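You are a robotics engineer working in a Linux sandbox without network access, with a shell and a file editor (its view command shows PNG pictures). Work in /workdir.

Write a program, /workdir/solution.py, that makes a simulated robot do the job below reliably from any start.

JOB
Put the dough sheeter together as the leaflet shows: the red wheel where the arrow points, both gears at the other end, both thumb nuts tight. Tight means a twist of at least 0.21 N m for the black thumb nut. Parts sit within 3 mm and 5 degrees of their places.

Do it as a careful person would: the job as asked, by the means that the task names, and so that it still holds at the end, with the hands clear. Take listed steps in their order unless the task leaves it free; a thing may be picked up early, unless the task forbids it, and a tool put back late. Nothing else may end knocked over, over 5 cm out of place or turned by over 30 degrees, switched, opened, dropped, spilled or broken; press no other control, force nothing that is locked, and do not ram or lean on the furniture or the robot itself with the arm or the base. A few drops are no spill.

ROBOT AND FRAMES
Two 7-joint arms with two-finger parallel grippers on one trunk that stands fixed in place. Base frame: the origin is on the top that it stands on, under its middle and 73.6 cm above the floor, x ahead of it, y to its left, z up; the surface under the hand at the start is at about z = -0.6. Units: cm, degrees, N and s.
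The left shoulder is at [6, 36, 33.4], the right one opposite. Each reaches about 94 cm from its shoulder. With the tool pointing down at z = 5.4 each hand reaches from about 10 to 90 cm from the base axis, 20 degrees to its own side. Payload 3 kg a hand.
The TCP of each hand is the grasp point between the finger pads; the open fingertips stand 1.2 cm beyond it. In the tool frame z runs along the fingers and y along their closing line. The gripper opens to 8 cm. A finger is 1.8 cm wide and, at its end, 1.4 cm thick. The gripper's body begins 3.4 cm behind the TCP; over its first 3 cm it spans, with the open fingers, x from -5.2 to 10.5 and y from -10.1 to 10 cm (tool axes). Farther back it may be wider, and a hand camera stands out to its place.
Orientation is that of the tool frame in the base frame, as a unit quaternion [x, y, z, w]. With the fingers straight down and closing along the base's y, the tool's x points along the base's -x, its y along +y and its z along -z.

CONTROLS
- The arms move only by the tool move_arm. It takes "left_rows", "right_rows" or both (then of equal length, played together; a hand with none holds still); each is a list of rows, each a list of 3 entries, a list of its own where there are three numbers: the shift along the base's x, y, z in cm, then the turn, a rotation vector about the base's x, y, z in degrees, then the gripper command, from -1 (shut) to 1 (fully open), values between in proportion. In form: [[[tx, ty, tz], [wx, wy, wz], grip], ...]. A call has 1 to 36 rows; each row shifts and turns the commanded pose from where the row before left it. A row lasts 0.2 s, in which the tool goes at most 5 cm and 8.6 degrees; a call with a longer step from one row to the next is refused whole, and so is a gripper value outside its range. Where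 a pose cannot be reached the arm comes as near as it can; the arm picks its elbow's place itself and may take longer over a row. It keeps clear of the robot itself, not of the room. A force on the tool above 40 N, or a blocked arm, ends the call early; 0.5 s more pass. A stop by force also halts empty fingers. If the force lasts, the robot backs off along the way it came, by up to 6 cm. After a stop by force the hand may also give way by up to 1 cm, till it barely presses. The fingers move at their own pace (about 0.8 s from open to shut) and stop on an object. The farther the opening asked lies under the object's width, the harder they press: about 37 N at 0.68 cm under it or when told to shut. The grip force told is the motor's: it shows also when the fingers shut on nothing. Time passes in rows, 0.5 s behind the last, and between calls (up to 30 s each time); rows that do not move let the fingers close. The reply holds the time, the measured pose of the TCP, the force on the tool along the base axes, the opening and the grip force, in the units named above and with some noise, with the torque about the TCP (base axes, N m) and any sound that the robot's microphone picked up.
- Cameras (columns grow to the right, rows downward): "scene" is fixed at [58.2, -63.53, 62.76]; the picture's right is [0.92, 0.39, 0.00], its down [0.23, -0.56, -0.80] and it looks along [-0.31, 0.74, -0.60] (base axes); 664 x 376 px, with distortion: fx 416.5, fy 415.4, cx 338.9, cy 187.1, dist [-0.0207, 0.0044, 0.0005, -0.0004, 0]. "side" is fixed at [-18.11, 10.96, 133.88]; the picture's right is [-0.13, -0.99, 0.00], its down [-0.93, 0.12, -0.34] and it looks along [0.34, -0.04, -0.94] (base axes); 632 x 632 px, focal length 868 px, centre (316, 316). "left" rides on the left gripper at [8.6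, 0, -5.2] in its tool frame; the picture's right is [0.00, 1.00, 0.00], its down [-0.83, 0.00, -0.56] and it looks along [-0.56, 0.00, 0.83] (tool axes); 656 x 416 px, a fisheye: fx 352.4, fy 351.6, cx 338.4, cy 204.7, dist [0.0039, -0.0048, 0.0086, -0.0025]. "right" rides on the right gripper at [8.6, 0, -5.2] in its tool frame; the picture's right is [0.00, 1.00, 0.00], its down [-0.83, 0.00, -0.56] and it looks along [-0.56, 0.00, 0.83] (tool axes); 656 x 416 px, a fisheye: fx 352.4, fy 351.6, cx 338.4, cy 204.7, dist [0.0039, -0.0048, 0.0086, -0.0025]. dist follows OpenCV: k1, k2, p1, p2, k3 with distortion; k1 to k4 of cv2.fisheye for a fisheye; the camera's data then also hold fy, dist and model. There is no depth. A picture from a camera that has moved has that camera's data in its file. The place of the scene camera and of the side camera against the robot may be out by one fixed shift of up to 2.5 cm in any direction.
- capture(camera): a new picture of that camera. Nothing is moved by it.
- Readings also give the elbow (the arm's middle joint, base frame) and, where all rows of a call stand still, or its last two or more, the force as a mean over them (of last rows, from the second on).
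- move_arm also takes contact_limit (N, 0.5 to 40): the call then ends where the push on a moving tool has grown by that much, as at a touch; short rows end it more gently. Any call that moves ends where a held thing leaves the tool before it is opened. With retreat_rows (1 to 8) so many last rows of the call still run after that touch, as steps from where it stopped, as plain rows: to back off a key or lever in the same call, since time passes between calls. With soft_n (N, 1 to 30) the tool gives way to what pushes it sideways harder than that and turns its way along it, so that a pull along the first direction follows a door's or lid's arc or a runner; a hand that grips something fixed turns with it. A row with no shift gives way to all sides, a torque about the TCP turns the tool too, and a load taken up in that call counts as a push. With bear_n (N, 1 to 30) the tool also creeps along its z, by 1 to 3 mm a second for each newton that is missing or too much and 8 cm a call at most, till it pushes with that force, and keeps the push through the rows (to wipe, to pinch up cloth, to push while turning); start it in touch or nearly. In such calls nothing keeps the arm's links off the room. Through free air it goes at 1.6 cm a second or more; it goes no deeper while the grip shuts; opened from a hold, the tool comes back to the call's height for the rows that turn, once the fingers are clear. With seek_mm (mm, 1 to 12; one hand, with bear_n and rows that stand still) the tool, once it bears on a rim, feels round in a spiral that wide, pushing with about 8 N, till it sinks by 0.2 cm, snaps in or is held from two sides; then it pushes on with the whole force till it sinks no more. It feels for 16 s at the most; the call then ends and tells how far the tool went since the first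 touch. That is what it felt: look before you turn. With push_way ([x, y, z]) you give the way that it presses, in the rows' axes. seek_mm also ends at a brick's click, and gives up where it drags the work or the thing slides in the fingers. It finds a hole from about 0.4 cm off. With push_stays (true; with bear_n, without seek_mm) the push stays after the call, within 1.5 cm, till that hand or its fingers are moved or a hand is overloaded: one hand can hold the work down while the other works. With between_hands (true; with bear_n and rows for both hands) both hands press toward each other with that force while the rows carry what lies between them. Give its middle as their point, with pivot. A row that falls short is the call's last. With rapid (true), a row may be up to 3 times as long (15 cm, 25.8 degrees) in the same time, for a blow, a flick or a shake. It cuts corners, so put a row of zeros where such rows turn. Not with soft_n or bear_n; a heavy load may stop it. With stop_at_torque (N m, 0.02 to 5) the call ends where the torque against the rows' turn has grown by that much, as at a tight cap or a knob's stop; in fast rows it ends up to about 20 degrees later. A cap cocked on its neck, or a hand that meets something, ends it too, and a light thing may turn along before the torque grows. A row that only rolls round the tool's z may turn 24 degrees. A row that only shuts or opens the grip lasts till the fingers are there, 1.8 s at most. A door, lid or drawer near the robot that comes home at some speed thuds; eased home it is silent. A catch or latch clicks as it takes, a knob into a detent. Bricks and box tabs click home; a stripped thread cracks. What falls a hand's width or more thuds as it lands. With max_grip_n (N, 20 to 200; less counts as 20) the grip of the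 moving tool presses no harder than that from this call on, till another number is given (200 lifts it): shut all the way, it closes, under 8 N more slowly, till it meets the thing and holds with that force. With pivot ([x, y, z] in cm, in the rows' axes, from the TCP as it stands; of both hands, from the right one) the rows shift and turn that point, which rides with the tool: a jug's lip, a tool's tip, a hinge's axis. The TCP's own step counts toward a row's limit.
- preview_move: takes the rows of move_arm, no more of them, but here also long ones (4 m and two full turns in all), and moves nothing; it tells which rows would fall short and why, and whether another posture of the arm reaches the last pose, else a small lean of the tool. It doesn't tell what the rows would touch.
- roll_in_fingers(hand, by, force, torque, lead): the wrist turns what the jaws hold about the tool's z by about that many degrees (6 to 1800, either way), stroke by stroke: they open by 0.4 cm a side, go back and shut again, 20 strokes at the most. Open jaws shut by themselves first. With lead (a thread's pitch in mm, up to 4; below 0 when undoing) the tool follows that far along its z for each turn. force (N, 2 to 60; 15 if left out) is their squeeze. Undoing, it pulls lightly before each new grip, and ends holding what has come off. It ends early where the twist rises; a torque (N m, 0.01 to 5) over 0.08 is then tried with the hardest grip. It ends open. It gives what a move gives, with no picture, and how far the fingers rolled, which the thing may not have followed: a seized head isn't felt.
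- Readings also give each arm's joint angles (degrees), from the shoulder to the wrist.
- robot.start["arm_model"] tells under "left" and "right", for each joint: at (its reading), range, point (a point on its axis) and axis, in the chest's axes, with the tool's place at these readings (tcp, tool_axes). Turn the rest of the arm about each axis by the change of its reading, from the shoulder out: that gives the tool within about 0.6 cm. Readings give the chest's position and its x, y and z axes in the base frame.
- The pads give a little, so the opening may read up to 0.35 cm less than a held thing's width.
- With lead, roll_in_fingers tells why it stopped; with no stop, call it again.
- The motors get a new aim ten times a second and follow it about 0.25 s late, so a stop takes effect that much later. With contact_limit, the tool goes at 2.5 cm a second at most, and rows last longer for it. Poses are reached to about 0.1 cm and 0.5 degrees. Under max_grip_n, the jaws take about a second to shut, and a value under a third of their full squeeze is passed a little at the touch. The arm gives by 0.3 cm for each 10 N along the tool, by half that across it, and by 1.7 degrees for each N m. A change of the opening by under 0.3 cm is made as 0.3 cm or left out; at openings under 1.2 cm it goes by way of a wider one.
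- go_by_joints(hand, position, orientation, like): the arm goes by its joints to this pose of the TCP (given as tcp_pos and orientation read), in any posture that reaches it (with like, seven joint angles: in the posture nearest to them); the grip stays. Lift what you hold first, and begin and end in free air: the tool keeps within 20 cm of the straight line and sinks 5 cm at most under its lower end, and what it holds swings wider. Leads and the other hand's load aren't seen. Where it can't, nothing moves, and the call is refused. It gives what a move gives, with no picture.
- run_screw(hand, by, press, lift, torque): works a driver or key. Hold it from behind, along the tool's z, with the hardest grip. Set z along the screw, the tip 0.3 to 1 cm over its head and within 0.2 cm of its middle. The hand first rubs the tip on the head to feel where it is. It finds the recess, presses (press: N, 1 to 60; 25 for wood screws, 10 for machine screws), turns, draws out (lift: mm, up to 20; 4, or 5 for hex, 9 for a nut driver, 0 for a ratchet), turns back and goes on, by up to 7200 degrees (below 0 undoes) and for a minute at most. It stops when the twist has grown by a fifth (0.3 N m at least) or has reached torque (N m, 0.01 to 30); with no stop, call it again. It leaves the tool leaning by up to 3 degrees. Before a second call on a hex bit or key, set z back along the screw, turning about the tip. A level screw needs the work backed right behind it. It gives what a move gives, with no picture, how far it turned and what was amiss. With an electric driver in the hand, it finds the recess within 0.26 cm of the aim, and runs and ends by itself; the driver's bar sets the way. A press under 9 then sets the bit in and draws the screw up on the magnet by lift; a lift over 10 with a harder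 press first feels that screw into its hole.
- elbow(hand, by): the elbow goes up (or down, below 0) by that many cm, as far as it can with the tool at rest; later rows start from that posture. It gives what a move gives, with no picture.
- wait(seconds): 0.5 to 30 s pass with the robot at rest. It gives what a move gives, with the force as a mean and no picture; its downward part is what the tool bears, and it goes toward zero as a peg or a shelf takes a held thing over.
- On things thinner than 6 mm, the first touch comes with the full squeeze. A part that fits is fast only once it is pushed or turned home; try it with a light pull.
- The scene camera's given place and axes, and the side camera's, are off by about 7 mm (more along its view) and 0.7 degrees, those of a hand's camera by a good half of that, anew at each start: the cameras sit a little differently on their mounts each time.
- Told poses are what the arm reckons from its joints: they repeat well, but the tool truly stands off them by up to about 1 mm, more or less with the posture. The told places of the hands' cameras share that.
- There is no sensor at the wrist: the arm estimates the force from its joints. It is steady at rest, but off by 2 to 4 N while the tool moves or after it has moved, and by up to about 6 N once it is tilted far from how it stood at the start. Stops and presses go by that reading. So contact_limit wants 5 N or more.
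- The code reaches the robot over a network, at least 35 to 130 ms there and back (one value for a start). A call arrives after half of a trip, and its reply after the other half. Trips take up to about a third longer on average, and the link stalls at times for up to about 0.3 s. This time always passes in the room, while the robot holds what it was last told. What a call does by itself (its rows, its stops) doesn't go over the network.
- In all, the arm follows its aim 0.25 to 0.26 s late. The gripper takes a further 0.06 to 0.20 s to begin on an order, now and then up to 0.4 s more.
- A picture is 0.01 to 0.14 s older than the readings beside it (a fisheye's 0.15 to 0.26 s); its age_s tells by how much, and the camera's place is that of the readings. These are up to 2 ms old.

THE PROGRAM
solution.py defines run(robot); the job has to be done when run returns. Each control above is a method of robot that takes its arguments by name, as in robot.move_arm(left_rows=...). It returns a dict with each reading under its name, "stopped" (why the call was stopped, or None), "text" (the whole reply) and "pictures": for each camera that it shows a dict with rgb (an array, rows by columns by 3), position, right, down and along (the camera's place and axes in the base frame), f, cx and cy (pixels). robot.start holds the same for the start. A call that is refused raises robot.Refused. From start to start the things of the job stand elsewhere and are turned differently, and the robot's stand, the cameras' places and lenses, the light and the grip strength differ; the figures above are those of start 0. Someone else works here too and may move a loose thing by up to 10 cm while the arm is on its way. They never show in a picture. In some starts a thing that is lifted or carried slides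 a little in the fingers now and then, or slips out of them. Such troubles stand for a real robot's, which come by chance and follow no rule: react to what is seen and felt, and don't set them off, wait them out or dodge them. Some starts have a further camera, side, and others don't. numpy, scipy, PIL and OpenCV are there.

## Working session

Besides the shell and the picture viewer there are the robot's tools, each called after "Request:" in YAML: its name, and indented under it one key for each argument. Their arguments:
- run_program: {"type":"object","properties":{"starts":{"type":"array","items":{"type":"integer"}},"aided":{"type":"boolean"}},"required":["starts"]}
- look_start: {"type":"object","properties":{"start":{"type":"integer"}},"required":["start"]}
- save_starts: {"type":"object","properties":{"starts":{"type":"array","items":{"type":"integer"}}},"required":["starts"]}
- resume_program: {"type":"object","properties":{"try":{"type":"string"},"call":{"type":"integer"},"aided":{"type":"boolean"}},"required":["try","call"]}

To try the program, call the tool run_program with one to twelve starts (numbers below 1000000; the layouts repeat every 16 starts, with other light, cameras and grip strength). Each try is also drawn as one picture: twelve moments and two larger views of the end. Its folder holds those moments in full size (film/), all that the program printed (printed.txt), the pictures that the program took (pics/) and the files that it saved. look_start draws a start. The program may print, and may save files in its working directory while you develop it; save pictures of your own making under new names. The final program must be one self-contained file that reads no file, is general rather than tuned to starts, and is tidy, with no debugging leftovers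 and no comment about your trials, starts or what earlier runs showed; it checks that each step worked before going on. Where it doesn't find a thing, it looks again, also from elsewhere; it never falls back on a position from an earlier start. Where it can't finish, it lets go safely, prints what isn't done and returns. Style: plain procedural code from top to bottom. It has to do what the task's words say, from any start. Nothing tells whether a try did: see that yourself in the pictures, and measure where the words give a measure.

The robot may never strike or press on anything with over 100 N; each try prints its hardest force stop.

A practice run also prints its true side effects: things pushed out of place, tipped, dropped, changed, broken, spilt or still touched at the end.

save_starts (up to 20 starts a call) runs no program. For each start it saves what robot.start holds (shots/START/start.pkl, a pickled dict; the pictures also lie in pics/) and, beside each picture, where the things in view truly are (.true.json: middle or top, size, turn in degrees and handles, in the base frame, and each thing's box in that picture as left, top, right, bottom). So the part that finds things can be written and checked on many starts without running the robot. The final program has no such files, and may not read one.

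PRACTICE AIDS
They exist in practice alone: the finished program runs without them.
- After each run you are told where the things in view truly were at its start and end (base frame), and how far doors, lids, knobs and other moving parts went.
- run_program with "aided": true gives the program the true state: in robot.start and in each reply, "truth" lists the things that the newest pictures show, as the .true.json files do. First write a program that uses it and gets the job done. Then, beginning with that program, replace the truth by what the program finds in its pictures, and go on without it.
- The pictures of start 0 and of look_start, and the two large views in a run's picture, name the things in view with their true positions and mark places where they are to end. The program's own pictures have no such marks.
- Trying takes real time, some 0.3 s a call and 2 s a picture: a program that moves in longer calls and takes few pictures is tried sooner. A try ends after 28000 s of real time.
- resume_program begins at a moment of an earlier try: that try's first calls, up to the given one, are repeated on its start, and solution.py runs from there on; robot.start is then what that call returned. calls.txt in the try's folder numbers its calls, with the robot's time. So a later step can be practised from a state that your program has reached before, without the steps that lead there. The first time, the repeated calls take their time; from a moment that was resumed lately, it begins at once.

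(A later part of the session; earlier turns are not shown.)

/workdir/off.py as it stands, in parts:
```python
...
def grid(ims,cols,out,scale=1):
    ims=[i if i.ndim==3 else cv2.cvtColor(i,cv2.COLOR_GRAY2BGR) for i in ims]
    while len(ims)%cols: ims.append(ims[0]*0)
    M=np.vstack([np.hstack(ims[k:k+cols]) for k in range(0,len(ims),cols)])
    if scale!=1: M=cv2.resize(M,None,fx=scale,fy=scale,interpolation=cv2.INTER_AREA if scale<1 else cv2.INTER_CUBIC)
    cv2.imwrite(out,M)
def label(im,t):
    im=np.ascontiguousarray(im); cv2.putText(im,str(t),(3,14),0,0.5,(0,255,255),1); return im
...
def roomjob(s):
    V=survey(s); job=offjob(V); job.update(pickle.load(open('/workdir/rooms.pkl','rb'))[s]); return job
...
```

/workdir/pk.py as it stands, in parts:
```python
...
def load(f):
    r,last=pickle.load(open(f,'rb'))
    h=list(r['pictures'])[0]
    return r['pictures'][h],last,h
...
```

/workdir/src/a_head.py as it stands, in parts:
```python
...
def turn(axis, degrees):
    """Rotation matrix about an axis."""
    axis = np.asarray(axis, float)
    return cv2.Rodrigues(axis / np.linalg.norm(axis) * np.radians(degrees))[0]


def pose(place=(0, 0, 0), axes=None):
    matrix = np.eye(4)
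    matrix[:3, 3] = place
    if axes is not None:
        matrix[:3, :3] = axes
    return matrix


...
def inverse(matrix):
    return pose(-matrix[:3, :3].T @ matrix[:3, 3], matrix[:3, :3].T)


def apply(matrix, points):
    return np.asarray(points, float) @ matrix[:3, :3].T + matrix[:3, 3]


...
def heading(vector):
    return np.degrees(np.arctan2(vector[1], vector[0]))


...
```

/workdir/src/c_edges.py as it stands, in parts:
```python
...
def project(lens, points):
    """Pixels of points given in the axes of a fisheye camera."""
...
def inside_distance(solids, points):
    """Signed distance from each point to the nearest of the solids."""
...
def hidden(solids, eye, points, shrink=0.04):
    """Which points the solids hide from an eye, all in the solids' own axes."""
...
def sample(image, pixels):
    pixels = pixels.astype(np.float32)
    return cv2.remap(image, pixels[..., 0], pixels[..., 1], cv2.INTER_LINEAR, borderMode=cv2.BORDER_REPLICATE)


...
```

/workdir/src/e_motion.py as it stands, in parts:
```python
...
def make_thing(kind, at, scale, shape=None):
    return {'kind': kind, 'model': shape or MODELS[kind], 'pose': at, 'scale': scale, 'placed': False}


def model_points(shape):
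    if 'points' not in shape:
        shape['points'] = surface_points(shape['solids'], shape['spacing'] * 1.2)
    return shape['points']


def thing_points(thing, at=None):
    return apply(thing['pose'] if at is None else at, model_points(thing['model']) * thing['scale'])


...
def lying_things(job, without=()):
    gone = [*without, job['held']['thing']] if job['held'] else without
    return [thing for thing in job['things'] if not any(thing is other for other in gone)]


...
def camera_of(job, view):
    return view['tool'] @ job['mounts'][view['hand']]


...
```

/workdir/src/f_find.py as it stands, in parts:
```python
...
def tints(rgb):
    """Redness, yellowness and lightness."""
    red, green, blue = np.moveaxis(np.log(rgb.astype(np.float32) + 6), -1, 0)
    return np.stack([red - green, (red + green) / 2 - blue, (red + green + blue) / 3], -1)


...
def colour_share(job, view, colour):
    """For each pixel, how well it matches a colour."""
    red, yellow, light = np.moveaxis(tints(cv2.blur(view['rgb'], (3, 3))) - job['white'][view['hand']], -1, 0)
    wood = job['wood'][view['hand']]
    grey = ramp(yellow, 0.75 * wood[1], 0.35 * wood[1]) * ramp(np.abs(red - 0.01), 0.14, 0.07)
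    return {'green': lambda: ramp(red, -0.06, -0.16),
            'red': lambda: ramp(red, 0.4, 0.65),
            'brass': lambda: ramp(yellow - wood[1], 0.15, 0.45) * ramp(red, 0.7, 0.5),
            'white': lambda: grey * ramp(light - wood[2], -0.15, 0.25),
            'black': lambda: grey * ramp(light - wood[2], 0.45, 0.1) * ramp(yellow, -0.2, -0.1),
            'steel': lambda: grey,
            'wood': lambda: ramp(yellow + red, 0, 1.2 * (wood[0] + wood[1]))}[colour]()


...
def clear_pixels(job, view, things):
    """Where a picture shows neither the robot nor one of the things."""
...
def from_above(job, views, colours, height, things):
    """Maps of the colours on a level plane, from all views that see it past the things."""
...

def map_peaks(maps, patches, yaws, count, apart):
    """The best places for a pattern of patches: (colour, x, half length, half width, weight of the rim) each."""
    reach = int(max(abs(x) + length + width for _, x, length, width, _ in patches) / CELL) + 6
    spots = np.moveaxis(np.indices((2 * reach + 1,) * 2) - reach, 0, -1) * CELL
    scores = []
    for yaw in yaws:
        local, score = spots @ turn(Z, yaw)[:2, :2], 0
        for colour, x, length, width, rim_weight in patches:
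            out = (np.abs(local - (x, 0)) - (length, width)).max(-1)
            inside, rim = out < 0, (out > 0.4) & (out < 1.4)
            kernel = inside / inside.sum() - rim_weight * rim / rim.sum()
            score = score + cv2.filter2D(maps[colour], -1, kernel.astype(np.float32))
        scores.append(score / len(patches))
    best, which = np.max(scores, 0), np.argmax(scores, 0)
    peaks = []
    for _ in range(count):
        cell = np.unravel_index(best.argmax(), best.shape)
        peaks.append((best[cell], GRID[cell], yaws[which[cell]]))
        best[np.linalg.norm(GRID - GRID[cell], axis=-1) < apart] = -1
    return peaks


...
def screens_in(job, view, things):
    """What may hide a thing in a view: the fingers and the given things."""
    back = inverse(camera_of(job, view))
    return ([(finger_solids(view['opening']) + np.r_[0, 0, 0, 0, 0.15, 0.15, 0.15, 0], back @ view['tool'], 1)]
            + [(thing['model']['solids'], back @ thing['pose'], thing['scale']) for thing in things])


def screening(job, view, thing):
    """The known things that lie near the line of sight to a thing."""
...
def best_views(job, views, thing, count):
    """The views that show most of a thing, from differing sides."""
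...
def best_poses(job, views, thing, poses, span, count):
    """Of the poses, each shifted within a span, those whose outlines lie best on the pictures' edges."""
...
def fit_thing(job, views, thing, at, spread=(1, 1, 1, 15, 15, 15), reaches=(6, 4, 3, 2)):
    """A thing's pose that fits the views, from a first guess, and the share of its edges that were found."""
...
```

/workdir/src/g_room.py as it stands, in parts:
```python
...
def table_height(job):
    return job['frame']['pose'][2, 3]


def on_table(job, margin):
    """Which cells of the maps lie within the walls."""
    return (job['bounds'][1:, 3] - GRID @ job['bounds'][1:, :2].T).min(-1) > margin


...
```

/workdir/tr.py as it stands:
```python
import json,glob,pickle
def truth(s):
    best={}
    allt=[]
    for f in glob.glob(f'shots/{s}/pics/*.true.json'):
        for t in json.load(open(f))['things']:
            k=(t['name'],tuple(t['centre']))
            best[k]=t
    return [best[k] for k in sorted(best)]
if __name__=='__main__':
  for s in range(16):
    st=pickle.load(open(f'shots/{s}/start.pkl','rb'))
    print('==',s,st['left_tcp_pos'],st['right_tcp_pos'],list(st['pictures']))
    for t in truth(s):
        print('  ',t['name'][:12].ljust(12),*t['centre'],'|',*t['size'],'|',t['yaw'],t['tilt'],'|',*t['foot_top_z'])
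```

View /workdir/v/b.png

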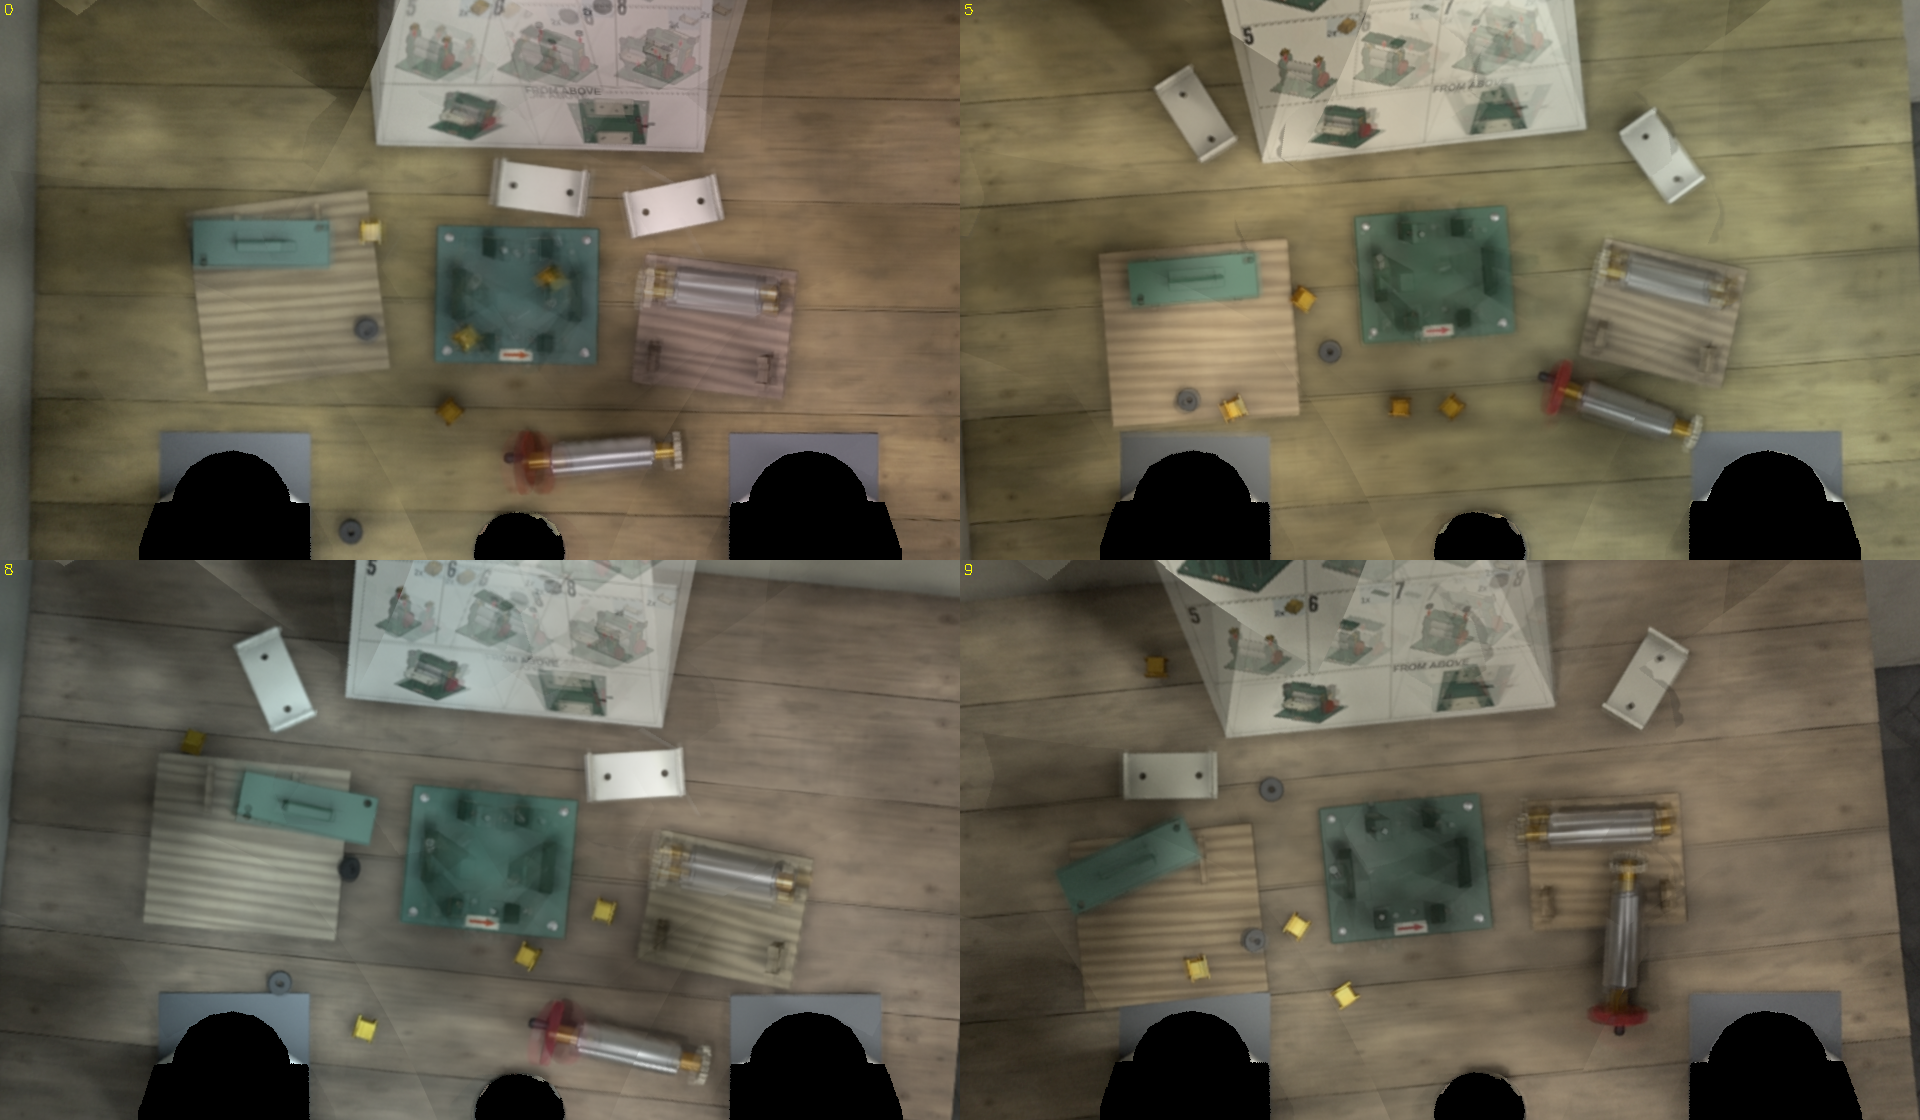

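```bash
cd /workdir; cat > t11.py <<'E'
exec(open('/workdir/off.py').read())
ims=[]
def stripes(job):
    V=job['views']
    h=table_height(job)+1
    cells=np.dstack([GRID,np.full(GRID.shape[:2],h)]); tot=0;W=0.02
    for v in V:
        p=apply(inverse(camera_of(job,v)),cells); span=np.linalg.norm(p,axis=-1); px=project(v['lens'],p)
        worth=(30/np.maximum(span,30))**2*((camera_of(job,v)[2,3]-h)/span)**3
        w=sample(clear_pixels(job,v,job['things']),px)*worth
        im=sample(v['image'].mean(-1),px); hp=np.clip(im-cv2.GaussianBlur(im,(0,0),2.0),-.04,.04)
        tot=tot+hp*w; W=W+w
    m=(tot/W).astype(np.float32)
    gx,gy=cv2.Sobel(m,-1,1,0),cv2.Sobel(m,-1,0,1)
    b=lambda a: cv2.GaussianBlur(a,(0,0),1.5)
    xx,yy,xy=b(gx*gx),b(gy*gy),b(gx*gy)
    coh=np.sqrt(np.hypot(xx-yy,2*xy))
    return m,coh
for s in range(16):
    job=roomjob(s); m,c=stripes(job)
    c2=cv2.medianBlur(np.clip(c*2500,0,255).astype(np.uint8),7)
    ims.append(label(c2[::-1,::-1][60:340,60:560].copy(),s))
grid(ims,4,'v/b.png')
E
python3 t11.py
```

```text
(no output)
```

View /workdir/v/b.png

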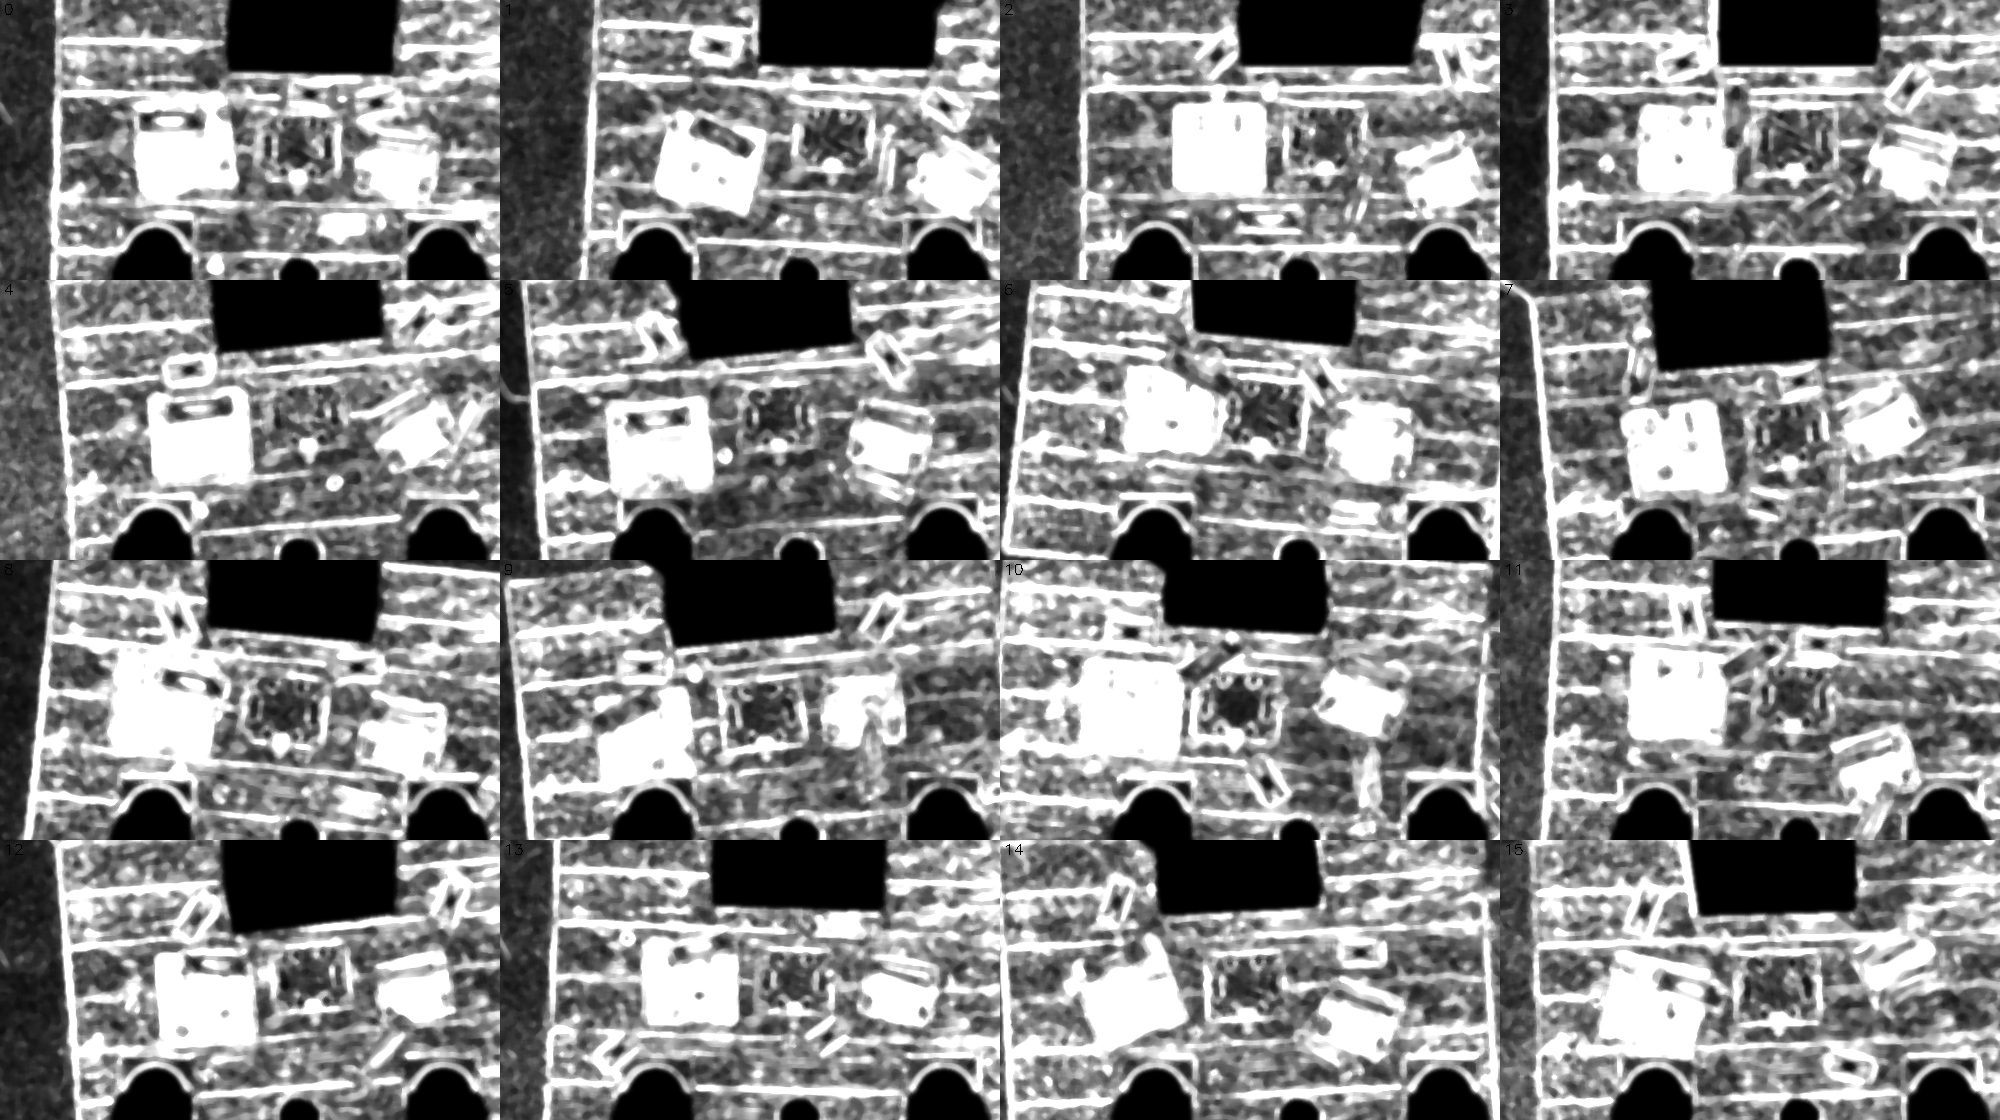

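```bash
cd /workdir; python3 - <<'E'
from tr import truth
import json,glob
for s in range(16):
    T=truth(s); z0=[t for t in T if 'leaflet' in t['name']][0]['foot_top_z'][0]
    print(s,len([t for t in T if 'block' in t['name']]),len([t for t in T if 'nut' in t['name']]),len([t for t in T if 'plate' in t['name']]),' ; '.join('%s t%d z%.1f'%(t['name'].split()[-1] if 'roller' not in t['name'] else t['name'][:5],t['tilt'],t['centre'][2]-z0) for t in T if t['tilt']>0 and 'plain' not in t['name']))
print(json.load(open(glob.glob('shots/10/pics/*scene*.true.json')[0]))['things'][:3])
E
```

```text
0 4 2 2 wheel t5 z3.0
1 4 2 2 wheel t5 z2.8
2 4 2 2 wheel t19 z3.4
3 4 2 2 wheel t32 z3.0
4 4 2 2 wheel t6 z2.9
5 4 2 2 block t27 z1.5 ; wheel t12 z2.8
6 4 2 2 bridge t13 z3.0 ; wheel t6 z3.2
7 4 2 2 wheel t12 z2.8
8 4 2 2 nut t48 z1.4 ; block t34 z1.5 ; bridge t7 z3.2 ; wheel t8 z3.1
9 4 2 2 wheel t2 z3.4
10 4 2 2 nut t36 z1.2 ; block t90 z1.2 ; bridge t5 z2.2 ; wheel t8 z3.1
11 4 2 2 nut t10 z1.8 ; bridge t7 z2.2 ; wheel t2 z3.3
12 4 2 2 wheel t2 z3.3
13 4 2 2 wheel t17 z2.8
14 4 2 2 nut t36 z1.1 ; wheel t12 z2.8
15 4 2 2 block t15 z1.4 ; bridge t7 z2.9 ; wheel t4 z5.1
[{'name': 'wheel roller', 'centre': [14.2, -16.8, 2.3], 'size': [23.1, 7.7, 7.7], 'yaw': -176.0, 'tilt': 8, 'foot_top_z': [-2.9, 7.5], 'box': [353, 245, 403, 327]}, {'name': 'plain roller', 'centre': [41.1, -17.2, 4.4], 'size': [18.6, 4.3, 4.3], 'yaw': -110.0, 'tilt': 4, 'foot_top_z': [2.1, 6.7], 'box': [395, 184, 448, 232]}, {'name': 'brass block', 'centre': [46.4, 50.7, 0.4], 'size': [2.4, 3.0, 2.3], 'yaw': -150.0, 'tilt': 90, 'foot_top_z': [-0.8, 1.6], 'box': [256, 124, 265, 132]}]
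```

```bash
cd /workdir; python3 - <<'E'
s=open('src/f_find.py').read()
s=s.replace('''    red, yellow, light = np.moveaxis(tints(cv2.blur(view['rgb'], (3, 3))) - job['white'][view['hand']], -1, 0)
''','''    if 'tints' not in view:
        view['tints'] = np.moveaxis(tints(cv2.blur(view['rgb'], (3, 3))) - job['white'][view['hand']], -1, 0)
    red, yellow, light = view['tints']
''').replace('''            'steel': lambda: grey,
''','''            'steel': lambda: grey,
            'light': lambda: light - wood[2],
''')
open('src/f_find.py','w').write(s)
E
cat > src/h_parts.py <<'E'


# ---------------------------------------------------------------- finding the loose parts

def leanings(tilts, count):
    return [turn(turn(Z, 360 * index / count)[:, 0], tilt) for tilt in tilts for index in range(count if tilt % 180 else 1)]


def spun(axes, yaws):
    return [turn(Z, yaw) @ one for one in axes for yaw in yaws]


# For each kind: how many there are, its colour patches as seen from above and their heights over the table,
# the level of the patches in the model, how far its seeds may be off, and the attitudes it may lie in.
ROLLER_PATCHES = [('steel', 0, 5.5, 1.4, 0.4), ('brass', 7.4, 0.9, 0.7, 0), ('brass', -7.4, 0.9, 0.7, 0)]
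ROLLER_ATTITUDES = spun([turn(Y, pitch) for pitch in range(-20, 21, 5)], (-4, 0, 4))
KINDS = {
    'wheel roller': {'count': 1, 'patches': ROLLER_PATCHES + [('red', 9.3, 0.5, 2.4, 0)] * 2, 'heights': (3, 5),
                     'level': 0, 'span': (1, 1, 1.25), 'yaws': range(0, 360, 6), 'attitudes': ROLLER_ATTITUDES},
    'plain roller': {'count': 1, 'patches': ROLLER_PATCHES + [('white', -9.1, 0.4, 1.6, 0)], 'heights': (2.5, 5),
                     'level': 0, 'span': (1, 1, 1.25), 'yaws': range(0, 360, 6), 'attitudes': ROLLER_ATTITUDES},
    'bridge': {'count': 1, 'patches': [('green', 0, 8, 2.5, 0.5)], 'heights': (1, 2.5), 'level': 0.5,
               'span': (1, 1, 1.25), 'yaws': range(0, 180, 6),
               'attitudes': spun(leanings((0, 7, 14), 8) + [turn(X, roll) for roll in (90, 140, 220, 270)], (-2, 2))},
    'plate': {'count': 2, 'patches': [('white', 0, 5, 2.4, 0.7)], 'heights': (1,), 'level': 0.5,
              'span': (0.75, 0.75, 1.25), 'yaws': range(0, 180, 6),
              'attitudes': spun(leanings((0, 10), 8) + [turn(X, roll) for roll in (90, 180, 270)], (-2, 2))},
    'block': {'count': 4, 'patches': [('brass', 0, 0.7, 0.7, 0.7)], 'heights': (1.7,), 'level': 0,
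              'span': (0.5, 0.5, 0.75), 'yaws': [0],
              'attitudes': spun([np.eye(3), turn(X, 90), turn(Y, 90)], range(0, 180, 15))
              + spun(leanings((28,), 6), range(0, 180, 20))},
    'nut': {'count': 2, 'patches': [('black', 0, 1.0, 1.0, 0.8)], 'heights': (1.7,), 'level': 0.2,
            'span': (0.5, 0.5, 0.75), 'yaws': [0], 'attitudes': leanings((0, 22, 45, 90, 140, 180), 10)},
}


def colour_match(job, views, thing, at):
    """How well the pictures show a thing's colours at a pose; None where they don't show the place."""
    found = []
    for view in views:
        seen = inverse(camera_of(job, view)) @ at
        screens = screens_in(job, view, screening(job, view, thing))
        for colour, x, length, width, _ in KINDS[thing['kind']]['patches']:
            spots = [(x + a * length, b * width, KINDS[thing['kind']]['level']) for a in (-0.8, -0.3, 0.3, 0.8) for b in (-0.7, 0.7)]
            points = apply(seen, np.array(spots) * thing['scale'])
            pixels = project(view['lens'], points)
            good = (points[:, 2] > 1) & (pixels > 2).all(1) & (pixels < np.array(view['rgb'].shape[1::-1]) - 3).all(1)
            for solids, screen_seen, scale in screens:
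                back = inverse(screen_seen)
                good &= ~hidden(solids, back[:3, 3] / scale, apply(back, points) / scale)
            found.extend(sample(colour_share(job, view, colour), pixels[None])[0, good])
    return np.mean(found) if len(found) >= 5 else None


def pin_down(job, views, thing, poses, span, tries):
    """Searches the poses for the one that fits the views; gives the thing that pose, and returns its worth."""
    best = 0, thing['pose']
    for guess in best_poses(job, views[:4], thing, poses, span, tries):
        at, share = fit_thing(job, views, thing, guess)
        sunk = table_height(job) - thing_points(thing, at)[:, 2].min()
        worth = share * np.sqrt(colour_match(job, views, thing, at) or 0) - max(0, sunk - 0.3)
        best = max(best, (worth, at), key=lambda pair: pair[0])
    thing['pose'] = best[1]
    return best[0]


def candidates(job, views, kind, region, count):
    """Things of a kind that the views show apart from the known things, the likeliest first."""
    facts, peaks = KINDS[kind], []
    colours = sorted({patch[0] for patch in facts['patches']})
    for height in facts['heights']:
        maps = from_above(job, views, colours, table_height(job) + height, lying_things(job))
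        peaks += [(*peak, height) for peak in map_peaks(maps, facts['patches'], facts['yaws'], count, 3, region)]
    peaks.sort(key=lambda peak: -peak[0])
    found = []
    for strength, place, yaw, height in peaks[:count]:
        thing = make_thing(kind, pose((*place, table_height(job) + height - facts['level']), turn(Z, yaw)), job['frame']['scale'])
        near = best_views(job, views, thing, 6)
        if strength > 0.08 and near:
            poses = [thing['pose'] @ pose(axes=axes) for axes in facts['attitudes']]
            thing['worth'] = pin_down(job, near, thing, poses, facts['span'], 3)
            thing['strength'] = strength
            found.append(thing)
    return sorted(found, key=lambda thing: -thing['worth'])
E
python3 - <<'E'
s=open('/workdir/src/f_find.py').read()
s=s.replace("def map_peaks(maps, patches, yaws, count, apart):","def map_peaks(maps, patches, yaws, count, apart, region=True):")
s=s.replace("best, which = np.max(scores, 0), np.argmax(scores, 0)","best, which = np.max(scores, 0) * region, np.argmax(scores, 0)")
open('/workdir/src/f_find.py','w').write(s)
E
cat >> off.py <<'E'
NAMES={'wheel roller':'wheel roller','plain roller':'plain roller','bridge':'green bridge','plate':'white feed plate','block':'brass block','nut':'black thumb nut'}
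def centre_of(t):
    p=model_points(t['model']); c=(p.min(0)+p.max(0))/2
    if t['kind']=='wheel roller': c[0]=(12.3-9.55)/2
    return apply(t['pose'],c*t['scale'])
def versus(t,T):
    c=centre_of(t); m=min([x for x in T if x['name']==NAMES[t['kind']]],key=lambda x:np.linalg.norm(c-x['centre']))
    per={'wheel roller':360,'plain roller':360}.get(t['kind'],180)
    dy=(heading(t['pose'][:3,0])-m['yaw']+per/2)%per-per/2
    tilt=np.degrees(np.arccos(np.clip(t['pose'][2,2],-1,1))) if 'roller' not in t['kind'] else np.degrees(np.arcsin(t['pose'][2,0]))
    return c-m['centre'],(0 if t['kind']=='nut' else dy),tilt,m['tilt']
E
cat > t12.py <<'E'
exec(open('/workdir/off.py').read())
out={}
for s in map(int,sys.argv[1:]):
    job=roomjob(s); T=truth(s)
    for kind,f in KINDS.items():
        t0=time.time()
        c=candidates(job,job['views'],kind,on_table(job,1),f['count']+2)
        job['things']+=c[:f['count']]
        def show(t):
            d,dy,ti,tt=versus(t,T); return '[s%.2f w%.2f d%.1f y%.0f t%.0f/%d]'%(t['strength'],t['worth'],np.linalg.norm(d),dy,ti,tt)
        print(s,kind[:5],*map(show,c),'%.1fs'%(time.time()-t0))
    pickle.dump(job['things'],open('v/things%d.pkl'%s,'wb'))
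E
export OMP_NUM_THREADS=1; python3 t12.py 0 1 2 3 > v/a.txt & python3 t12.py 8 9 10 11 > v/b.txt; wait; cat v/a.txt v/b.txt
```

```text
0 wheel [s0.81 w0.46 d0.2 y0 t5/5] [s0.79 w0.34 d0.3 y0 t6/5] [s0.52 w0.16 d3.7 y21 t-19/5] 10.3s
0 plain [s0.70 w0.50 d0.2 y-0 t0/4] [s0.48 w0.20 d13.0 y-178 t-10/4] [s0.51 w0.00 d14.6 y-144 t0/4] 8.0s
0 bridg [s0.93 w0.57 d0.2 y0 t1/0] [s0.87 w0.57 d0.2 y0 t1/0] [s0.76 w0.39 d1.7 y0 t1/0] 2.9s
0 plate [s0.80 w0.69 d0.2 y-0 t1/0] [s0.79 w0.63 d0.1 y-0 t1/0] [s0.63 w0.01 d0.8 y0 t8/0] [s0.67 w0.00 d2.5 y0 t0/0] 2.7s
0 block [s0.91 w0.53 d0.2 y0 t2/0] [s0.93 w0.52 d0.1 y1 t4/0] [s0.68 w0.52 d0.1 y-0 t0/0] [s0.83 w0.51 d0.2 y2 t3/0] [s0.47 w0.26 d29.8 y-15 t85/0] [s0.24 w0.19 d26.8 y-48 t85/0] 3.4s
0 nut [s0.77 w0.63 d0.1 y0 t2/0] [s0.90 w0.62 d0.3 y0 t1/0] [s0.76 w0.22 d65.0 y0 t84/0] [s0.73 w0.19 d23.2 y0 t93/0] 1.4s
1 wheel [s0.68 w0.50 d0.4 y0 t5/5] [s0.70 w0.50 d0.4 y0 t5/5] [s0.49 w0.33 d19.8 y-113 t-1/5] 9.4s
1 plain [s0.69 w0.59 d0.3 y0 t-0/4] [s0.55 w0.59 d0.3 y0 t-0/4] [s0.35 w0.00 d11.1 y-6 t0/4] 7.3s
1 bridg [s0.96 w0.53 d0.4 y0 t1/0] [s0.93 w0.53 d0.4 y0 t1/0] [s0.73 w0.39 d1.0 y-0 t4/0] 2.8s
1 plate [s0.83 w0.61 d0.3 y-0 t1/0] [s0.83 w0.57 d0.3 y-1 t1/0] [s0.61 w0.35 d1.7 y-0 t2/0] [s0.59 w0.29 d1.8 y0 t4/0] 2.0s
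1 block [s0.89 w0.55 d0.3 y-1 t1/0] [s0.91 w0.52 d0.3 y0 t2/0] [s0.83 w0.47 d0.3 y-1 t3/0] [s0.71 w0.43 d0.3 y-0 t1/0] [s0.31 w0.16 d40.1 y60 t27/0] 2.7s
1 nut [s0.93 w0.71 d0.3 y0 t3/0] [s0.90 w0.59 d0.3 y0 t5/0] [s0.71 w0.23 d49.1 y0 t68/0] [s0.69 w0.17 d60.2 y0 t98/0] 1.4s
2 wheel [s0.76 w0.39 d0.2 y0 t8/19] [s0.72 w0.39 d0.2 y0 t8/19] [s0.51 w0.16 d19.5 y125 t-1/19] 10.2s
2 plain [s0.46 w0.42 d0.2 y-0 t-0/4] [s0.69 w0.32 d0.4 y3 t1/4] [s0.49 w0.00 d31.7 y-118 t0/4] 7.9s
2 bridg [s0.93 w0.57 d0.4 y0 t2/0] [s0.87 w0.57 d0.4 y0 t2/0] [s0.75 w0.45 d0.7 y0 t1/0] 2.8s
2 plate [s0.81 w0.69 d0.1 y0 t1/0] [s0.67 w0.60 d0.2 y0 t1/0] [s0.61 w0.37 d1.7 y-0 t1/0] [s0.57 w0.33 d1.8 y0 t2/0] 2.0s
2 block [s0.84 w0.59 d0.1 y2 t3/0] [s0.91 w0.59 d0.1 y1 t1/0] [s0.84 w0.57 d0.2 y-1 t1/0] [s0.86 w0.50 d0.2 y0 t1/0] 2.9s
2 nut [s0.92 w0.69 d0.1 y0 t4/0] [s0.90 w0.67 d0.2 y0 t1/0] [s0.76 w0.40 d28.2 y0 t89/0] [s0.71 w0.15 d63.8 y0 t95/0] 1.7s
3 wheel [s0.81 w0.42 d0.3 y-0 t5/32] [s0.80 w0.42 d0.3 y-0 t5/32] [s0.55 w0.18 d3.7 y16 t-19/32] 10.4s
3 plain [s0.75 w0.42 d0.1 y1 t1/4] [s0.53 w0.42 d0.1 y1 t1/4] [s0.51 w0.14 d10.9 y-95 t13/4] 7.5s
3 bridg [s0.89 w0.56 d0.3 y0 t1/0] [s0.91 w0.56 d0.3 y0 t1/0] [s0.74 w0.40 d1.6 y0 t1/0] 3.4s
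3 plate [s0.77 w0.55 d0.1 y-0 t1/0] [s0.76 w0.53 d0.2 y0 t3/0] [s0.60 w0.33 d2.0 y-1 t4/0] [s0.67 w0.20 d0.7 y-0 t4/0] 2.1s
3 block [s0.88 w0.53 d0.2 y2 t2/0] [s0.89 w0.48 d0.2 y-2 t3/0] [s0.68 w0.44 d0.3 y-0 t2/0] [s0.86 w0.40 d0.6 y0 t6/0] [s0.72 w0.39 d33.6 y-50 t22/0] [s0.43 w0.26 d27.7 y-50 t79/0] 2.5s
3 nut [s0.78 w0.64 d0.1 y0 t12/0] [s0.67 w0.58 d0.5 y0 t9/0] [s0.67 w0.25 d61.3 y0 t66/0] [s0.74 w0.15 d77.5 y0 t83/0] 1.3s
8 wheel [s0.77 w0.49 d0.5 y-0 t5/8] [s0.75 w0.49 d0.5 y-0 t5/8] [s0.48 w0.00 d2.8 y-23 t0/8] 10.0s
8 plain [s0.63 w0.37 d0.4 y0 t-0/4] [s0.49 w0.00 d12.3 y-103 t0/4] [s0.46 w0.00 d15.6 y-79 t0/4] 7.7s
8 bridg [s0.91 w0.52 d0.3 y-0 t8/7] [s0.87 w0.52 d0.3 y-0 t8/7] [s0.75 w0.39 d1.6 y-1 t8/7] 2.9s
8 plate [s0.79 w0.69 d0.3 y-0 t1/0] [s0.72 w0.60 d0.3 y-1 t0/0] [s0.80 w0.60 d0.3 y-1 t1/0] [s0.71 w0.40 d0.5 y-0 t5/0] 2.3s
8 block [s0.86 w0.57 d0.5 y1 t6/0] [s0.83 w0.55 d0.4 y0 t1/0] [s0.82 w0.55 d0.4 y0 t2/0] [s0.81 w0.50 d0.4 y2 t29/34] [s0.08 w0.11 d22.6 y4 t5/0] [s0.09 w0.07 d7.7 y-78 t95/0] 3.7s
8 nut [s0.89 w0.55 d0.4 y0 t45/48] [s0.73 w0.27 d40.8 y0 t58/0] [s0.73 w0.19 d54.1 y0 t49/48] [s0.78 w0.15 d69.8 y0 t97/48] 1.4s
9 wheel [s0.87 w0.48 d0.3 y-0 t2/2] [s0.86 w0.48 d0.3 y-0 t2/2] [s0.54 w0.19 d1.8 y13 t-3/2] 10.2s
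9 plain [s0.64 w0.40 d0.3 y0 t-0/4] [s0.45 w0.24 d1.9 y-177 t11/4] [s0.45 w0.00 d53.9 y105 t0/4] 8.1s
9 bridg [s0.94 w0.59 d0.1 y-0 t0/0] [s0.86 w0.59 d0.2 y-0 t0/0] [s0.76 w0.44 d0.9 y-0 t0/0] 2.5s
9 plate [s0.74 w0.56 d0.2 y-0 t0/0] [s0.55 w0.56 d0.2 y-0 t0/0] [s0.76 w0.48 d0.3 y-0 t1/0] [s0.59 w0.00 d2.6 y1 t0/0] 2.1s
9 block [s0.79 w0.59 d0.3 y0 t3/0] [s0.85 w0.58 d0.4 y2 t1/0] [s0.77 w0.55 d0.3 y-0 t1/0] [s0.74 w0.51 d0.1 y-0 t1/0] [s0.21 w0.11 d33.0 y-40 t13/0] [s0.29 w0.08 d42.2 y84 t93/0] 3.4s
9 nut [s0.80 w0.62 d0.3 y0 t3/0] [s0.85 w0.56 d0.4 y0 t11/0] [s0.70 w0.22 d57.2 y0 t63/0] [s0.76 w0.17 d73.2 y0 t84/0] 1.4s
10 wheel [s0.79 w0.39 d0.3 y0 t5/8] [s0.76 w0.39 d0.3 y0 t5/8] [s0.59 w0.15 d3.6 y19 t-15/8] 9.7s
10 plain [s0.59 w0.44 d0.3 y1 t-1/4] [s0.48 w0.13 d60.5 y-141 t0/4] [s0.46 w0.00 d28.6 y92 t0/4] 7.4s
10 bridg [s0.77 w0.63 d0.1 y-0 t6/5] [s0.79 w0.63 d0.1 y-0 t6/5] [s0.72 w0.00 d11.8 y52 t0/5] 3.3s
10 plate [s0.72 w0.69 d0.2 y-0 t1/0] [s0.75 w0.68 d0.1 y-0 t0/0] [s0.75 w0.68 d0.1 y-0 t0/0] [s0.63 w0.40 d1.5 y-0 t1/0] 2.0s
10 block [s0.80 w0.63 d0.1 y-5 t86/90] [s0.86 w0.58 d0.2 y-0 t1/0] [s0.84 w0.58 d0.5 y-2 t4/0] [s0.49 w0.55 d0.2 y0 t1/0] [s0.25 w0.27 d25.5 y58 t15/90] [s0.38 w0.23 d24.9 y76 t32/90] 2.7s
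10 nut [s0.84 w0.68 d0.2 y0 t6/0] [s0.90 w0.60 d0.2 y0 t27/36] [s0.74 w0.20 d27.1 y0 t84/0] [s0.72 w0.00 d31.2 y0 t0/0] 1.4s
11 wheel [s0.87 w0.41 d0.8 y-0 t2/2] [s0.79 w0.41 d0.8 y-0 t2/2] [s0.56 w0.08 d16.0 y34 t6/2] 10.0s
11 plain [s0.71 w0.37 d0.7 y0 t-2/4] [s0.52 w0.37 d0.7 y0 t-2/4] [s0.39 w0.00 d45.8 y-94 t0/4] 7.8s
11 bridg [s0.90 w0.56 d0.5 y0 t6/7] [s0.85 w0.55 d0.5 y0 t6/7] [s0.70 w0.37 d1.5 y0 t6/7] 3.5s
11 plate [s0.82 w0.62 d0.4 y-0 t0/0] [s0.80 w0.59 d0.4 y0 t1/0] [s0.71 w0.40 d1.5 y-0 t2/0] [s0.63 w0.26 d1.3 y1 t9/0] 2.5s
11 block [s0.88 w0.52 d0.6 y-1 t4/0] [s0.87 w0.51 d0.5 y0 t1/0] [s0.88 w0.45 d0.3 y-3 t7/0] [s0.88 w0.41 d0.7 y-2 t8/0] [s0.35 w0.22 d19.7 y39 t34/0] [s0.26 w0.14 d23.4 y49 t81/0] 3.4s
11 nut [s0.80 w0.61 d0.4 y0 t3/0] [s0.81 w0.59 d0.3 y0 t10/10] [s0.74 w0.00 d29.1 y0 t0/0] [s0.71 w0.00 d68.7 y0 t0/0] 1.2s
```

```bash
cd /workdir; python3 - <<'E'
s=open('src/h_parts.py').read()
i=s.index('def candidates(')
s=s[:i]+'''def overlaps(thing, other):
    """Whether a thing's middle lies in or right at another thing."""
    local = apply(inverse(other['pose']), [thing['pose'][:3, 3]]) / other['scale']
    return inside_distance(other['model']['solids'], local)[0] < 0.4


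def candidates(job, views, kind, region, wanted):
    """Things of a kind that the views show apart from the known things, the likeliest first."""
    facts, peaks, found = KINDS[kind], [], []
    colours = sorted({patch[0] for patch in facts['patches']})
    for height in facts['heights']:
        maps = from_above(job, views, colours, table_height(job) + height, lying_things(job))
        peaks += [(*peak, height) for peak in map_peaks(maps, facts['patches'], facts['yaws'], facts['seeds'], 3, region)]
    for strength, place, yaw, height in sorted(peaks, key=lambda peak: -peak[0]):
        sure = [thing for thing in found if thing['worth'] > facts['sure']]
        if len(sure) >= wanted or strength < 0.1:
            break
        at = pose((*place, table_height(job) + height - facts['level']), turn(Z, yaw))
        thing = make_thing(kind, at, job['frame']['scale'])
        near = best_views(job, views, thing, 6)
        if near and not any(overlaps(thing, other) for other in sure):
            poses = [at @ pose(axes=axes) for axes in facts['attitudes']]
            thing['worth'] = pin_down(job, near, thing, poses, facts['span'], 3)
            thing['strength'] = strength
            found.append(thing)
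    kept = []
    for thing in sorted(found, key=lambda thing: -thing['worth']):
        if thing['worth'] > 0.25 and not any(overlaps(thing, other) for other in kept + lying_things(job)):
            kept.append(thing)
    return kept
'''
s=s.replace("'wheel roller': {'count': 1,","'wheel roller': {'count': 1, 'seeds': 3, 'sure': 0.36,").replace("'plain roller': {'count': 1,","'plain roller': {'count': 1, 'seeds': 3, 'sure': 0.36,")
s=s.replace("'bridge': {'count': 1,","'bridge': {'count': 1, 'seeds': 4, 'sure': 0.48,").replace("'plate': {'count': 2,","'plate': {'count': 2, 'seeds': 8, 'sure': 0.48,")
s=s.replace("'block': {'count': 4,","'block': {'count': 4, 'seeds': 12, 'sure': 0.45,").replace("'nut': {'count': 2,","'nut': {'count': 2, 'seeds': 30, 'sure': 0.48,")
open('src/h_parts.py','w').write(s)
E
sed -i "s/f\['count'\]+2)/f['count'])/; s/return '\[s%.2f w%.2f d%.1f y%.0f t%.0f\/%d\]'%(t\['strength'\],t\['worth'\],np.linalg.norm(d),dy,ti,tt)/return '[s%.2f w%.2f d%.1f y%.0f t%.0f\/%d]'%(t['strength'],t['worth'],np.linalg.norm(d),dy,ti,tt)+(str(t['pose'][:3,3]) if np.linalg.norm(d)>2 else '')/" t12.py
export OMP_NUM_THREADS=1; python3 t12.py 2 3 4 5 6 7 0 1 > v/a.txt & python3 t12.py 8 12 13 14 15 9 10 11 > v/b.txt; wait; cat v/a.txt v/b.txt | grep -v "^[0-9]* plate.*d0.[0-4].*d0.[0-4]" | grep -v "^\(0\|1\|9\|10\|11\) "
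```

```text
2 wheel [s0.76 w0.39 d0.2 y0 t8/19] 8.6s
2 plain [s0.46 w0.42 d0.2 y-0 t-0/4] 7.8s
2 bridg [s0.93 w0.57 d0.4 y0 t2/0] 1.7s
2 block [s0.84 w0.59 d0.1 y2 t3/0] [s0.91 w0.59 d0.1 y1 t1/0] [s0.84 w0.57 d0.2 y-1 t1/0] [s0.86 w0.50 d0.2 y0 t1/0] 2.8s
2 nut [s0.92 w0.69 d0.1 y0 t4/0] [s0.90 w0.67 d0.2 y0 t1/0] 1.1s
3 wheel [s0.81 w0.42 d0.3 y-0 t5/32] 8.5s
3 plain [s0.75 w0.42 d0.1 y1 t1/4] 6.7s
3 bridg [s0.91 w0.56 d0.3 y0 t1/0] 2.0s
3 block [s0.88 w0.53 d0.2 y2 t2/0] [s0.89 w0.48 d0.2 y-2 t3/0] [s0.68 w0.44 d0.3 y-0 t2/0] [s0.86 w0.40 d0.6 y0 t6/0] [s0.72 w0.39 d33.6 y-50 t22/0][72.87 22.06  0.55] [s0.43 w0.26 d27.7 y-50 t79/0][66.79 22.17  4.1 ] [s0.39 w0.25 d26.6 y-52 t28/0][65.85 22.19  1.05] 4.7s
3 nut [s0.78 w0.64 d0.1 y0 t12/0] [s0.67 w0.58 d0.5 y0 t9/0] 1.5s
4 wheel [s0.81 w0.29 d0.3 y0 t6/6] 10.8s
4 plain [s0.69 w0.32 d0.3 y-0 t0/4] 9.8s
4 bridg [s0.96 w0.50 d0.3 y-0 t1/0] 1.8s
4 block [s0.93 w0.46 d0.1 y-0 t3/0] [s0.85 w0.46 d0.2 y-1 t2/0] [s0.84 w0.45 d0.2 y0 t3/0] 3.3s
4 nut [s0.71 w0.55 d0.4 y0 t2/0] [s0.91 w0.40 d0.4 y0 t10/0] [s0.48 w0.26 d28.3 y0 t65/0][-7.49  0.71  0.55] 8.5s
5 wheel [s0.84 w0.39 d0.6 y0 t5/12] 8.2s
5 plain [s0.66 w0.42 d0.4 y1 t0/4] 6.3s
5 bridg [s0.94 w0.52 d0.6 y-0 t3/0] 1.8s
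5 plate [s0.62 w0.65 d0.5 y0 t1/0] [s0.87 w0.58 d0.3 y-0 t1/0] 1.3s
5 block [s0.87 w0.53 d0.6 y0 t27/27] [s0.85 w0.48 d0.4 y1 t2/0] [s0.79 w0.46 d0.7 y1 t2/0] [s0.88 w0.36 d0.8 y-1 t4/0] 4.0s
5 nut [s0.90 w0.59 d0.5 y0 t4/0] [s0.90 w0.53 d1.0 y0 t5/0] 1.0s
6 wheel [s0.77 w0.31 d0.5 y-0 t6/6] 11.6s
6 plain [s0.60 w0.43 d0.3 y0 t0/4] 6.1s
6 bridg [s0.87 w0.59 d0.2 y0 t14/13] 1.8s
6 block [s0.83 w0.56 d0.2 y-1 t1/0] [s0.80 w0.54 d0.4 y0 t1/0] [s0.81 w0.52 d0.2 y1 t7/0] [s0.83 w0.49 d0.2 y-0 t1/0] 1.9s
6 nut [s0.85 w0.68 d0.2 y0 t6/0] [s0.89 w0.67 d0.3 y0 t8/0] 1.0s
7 wheel [s0.89 w0.43 d0.2 y-0 t5/12] 8.0s
7 plain [s0.65 w0.41 d0.2 y-0 t0/4] 6.2s
7 bridg [s0.94 w0.58 d0.2 y-1 t1/0] 1.7s
7 block [s0.88 w0.56 d0.2 y-1 t1/0] [s0.83 w0.49 d0.4 y-1 t2/0] [s0.69 w0.48 d0.4 y-0 t5/0] [s0.70 w0.43 d0.4 y-1 t12/0] [s0.39 w0.35 d74.0 y70 t1/0][ -8.04 -52.6    0.87] 2.7s
7 nut [s0.88 w0.53 d0.4 y0 t13/0] [s0.92 w0.46 d0.8 y0 t22/0] [s0.27 w0.25 d41.2 y0 t50/0][-8.08  8.35  2.02] 9.2s
8 wheel [s0.77 w0.49 d0.5 y-0 t5/8] 8.7s
8 plain [s0.63 w0.37 d0.4 y0 t-0/4] 6.6s
8 bridg [s0.91 w0.52 d0.3 y-0 t8/7] 1.8s
8 block [s0.86 w0.57 d0.5 y1 t6/0] [s0.83 w0.55 d0.4 y0 t1/0] [s0.82 w0.55 d0.4 y0 t2/0] [s0.81 w0.50 d0.4 y2 t29/34] 2.8s
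8 nut [s0.71 w0.63 d0.4 y0 t2/0] [s0.89 w0.55 d0.4 y0 t45/48] [s0.73 w0.27 d40.8 y0 t58/0][-8.86 -1.47  2.02] 1.8s
12 wheel [s0.84 w0.50 d0.1 y-0 t2/2] 8.4s
12 plain [s0.63 w0.41 d0.1 y-0 t-0/4] 6.6s
12 bridg [s0.97 w0.62 d0.1 y0 t0/0] 1.9s
12 block [s0.91 w0.62 d0.3 y-0 t1/0] [s0.85 w0.56 d0.1 y0 t4/0] [s0.86 w0.53 d0.2 y-1 t5/0] [s0.66 w0.51 d0.2 y-0 t2/0] 2.2s
12 nut [s0.95 w0.71 d0.2 y0 t5/0] [s0.92 w0.62 d0.1 y0 t3/0] 1.2s
13 wheel [s0.78 w0.46 d0.3 y1 t6/17] 8.5s
13 plain [s0.62 w0.43 d0.2 y1 t0/4] 6.3s
13 bridg [s0.93 w0.50 d0.4 y0 t1/0] 1.8s
13 block [s0.90 w0.54 d0.5 y1 t1/0] [s0.94 w0.51 d0.3 y-2 t14/0] [s0.92 w0.50 d0.3 y-3 t1/0] [s0.80 w0.42 d0.4 y-0 t6/0] 2.5s
13 nut [s0.88 w0.57 d0.4 y0 t11/0] [s0.93 w0.53 d0.4 y0 t12/0] 1.0s
14 wheel [s0.88 w0.45 d0.1 y0 t5/12] 8.1s
14 plain [s0.68 w0.41 d0.3 y0 t-0/4] 6.4s
14 bridg [s0.96 w0.53 d0.3 y-1 t1/0] 1.6s
14 block [s0.91 w0.55 d0.3 y0 t4/0] [s0.90 w0.55 d0.1 y-0 t1/0] [s0.87 w0.53 d0.4 y1 t3/0] [s0.68 w0.52 d0.2 y-0 t7/0] 2.4s
14 nut [s0.92 w0.55 d0.1 y0 t6/0] [s0.82 w0.49 d0.3 y0 t32/36] 0.9s
15 wheel [s0.90 w0.44 d0.3 y-0 t0/4] 8.2s
15 plain [s0.63 w0.39 d0.2 y-0 t-1/4] 6.3s
15 bridg [s0.90 w0.55 d0.2 y-0 t9/7] 1.8s
15 block [s0.86 w0.56 d0.2 y3 t5/0] [s0.88 w0.56 d0.2 y-1 t2/0] [s0.71 w0.51 d0.2 y1 t6/0] [s0.85 w0.49 d0.3 y1 t10/15] 2.6s
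15 nut [s0.85 w0.61 d0.3 y0 t8/0] [s0.78 w0.57 d0.2 y0 t4/0] 1.0s
```

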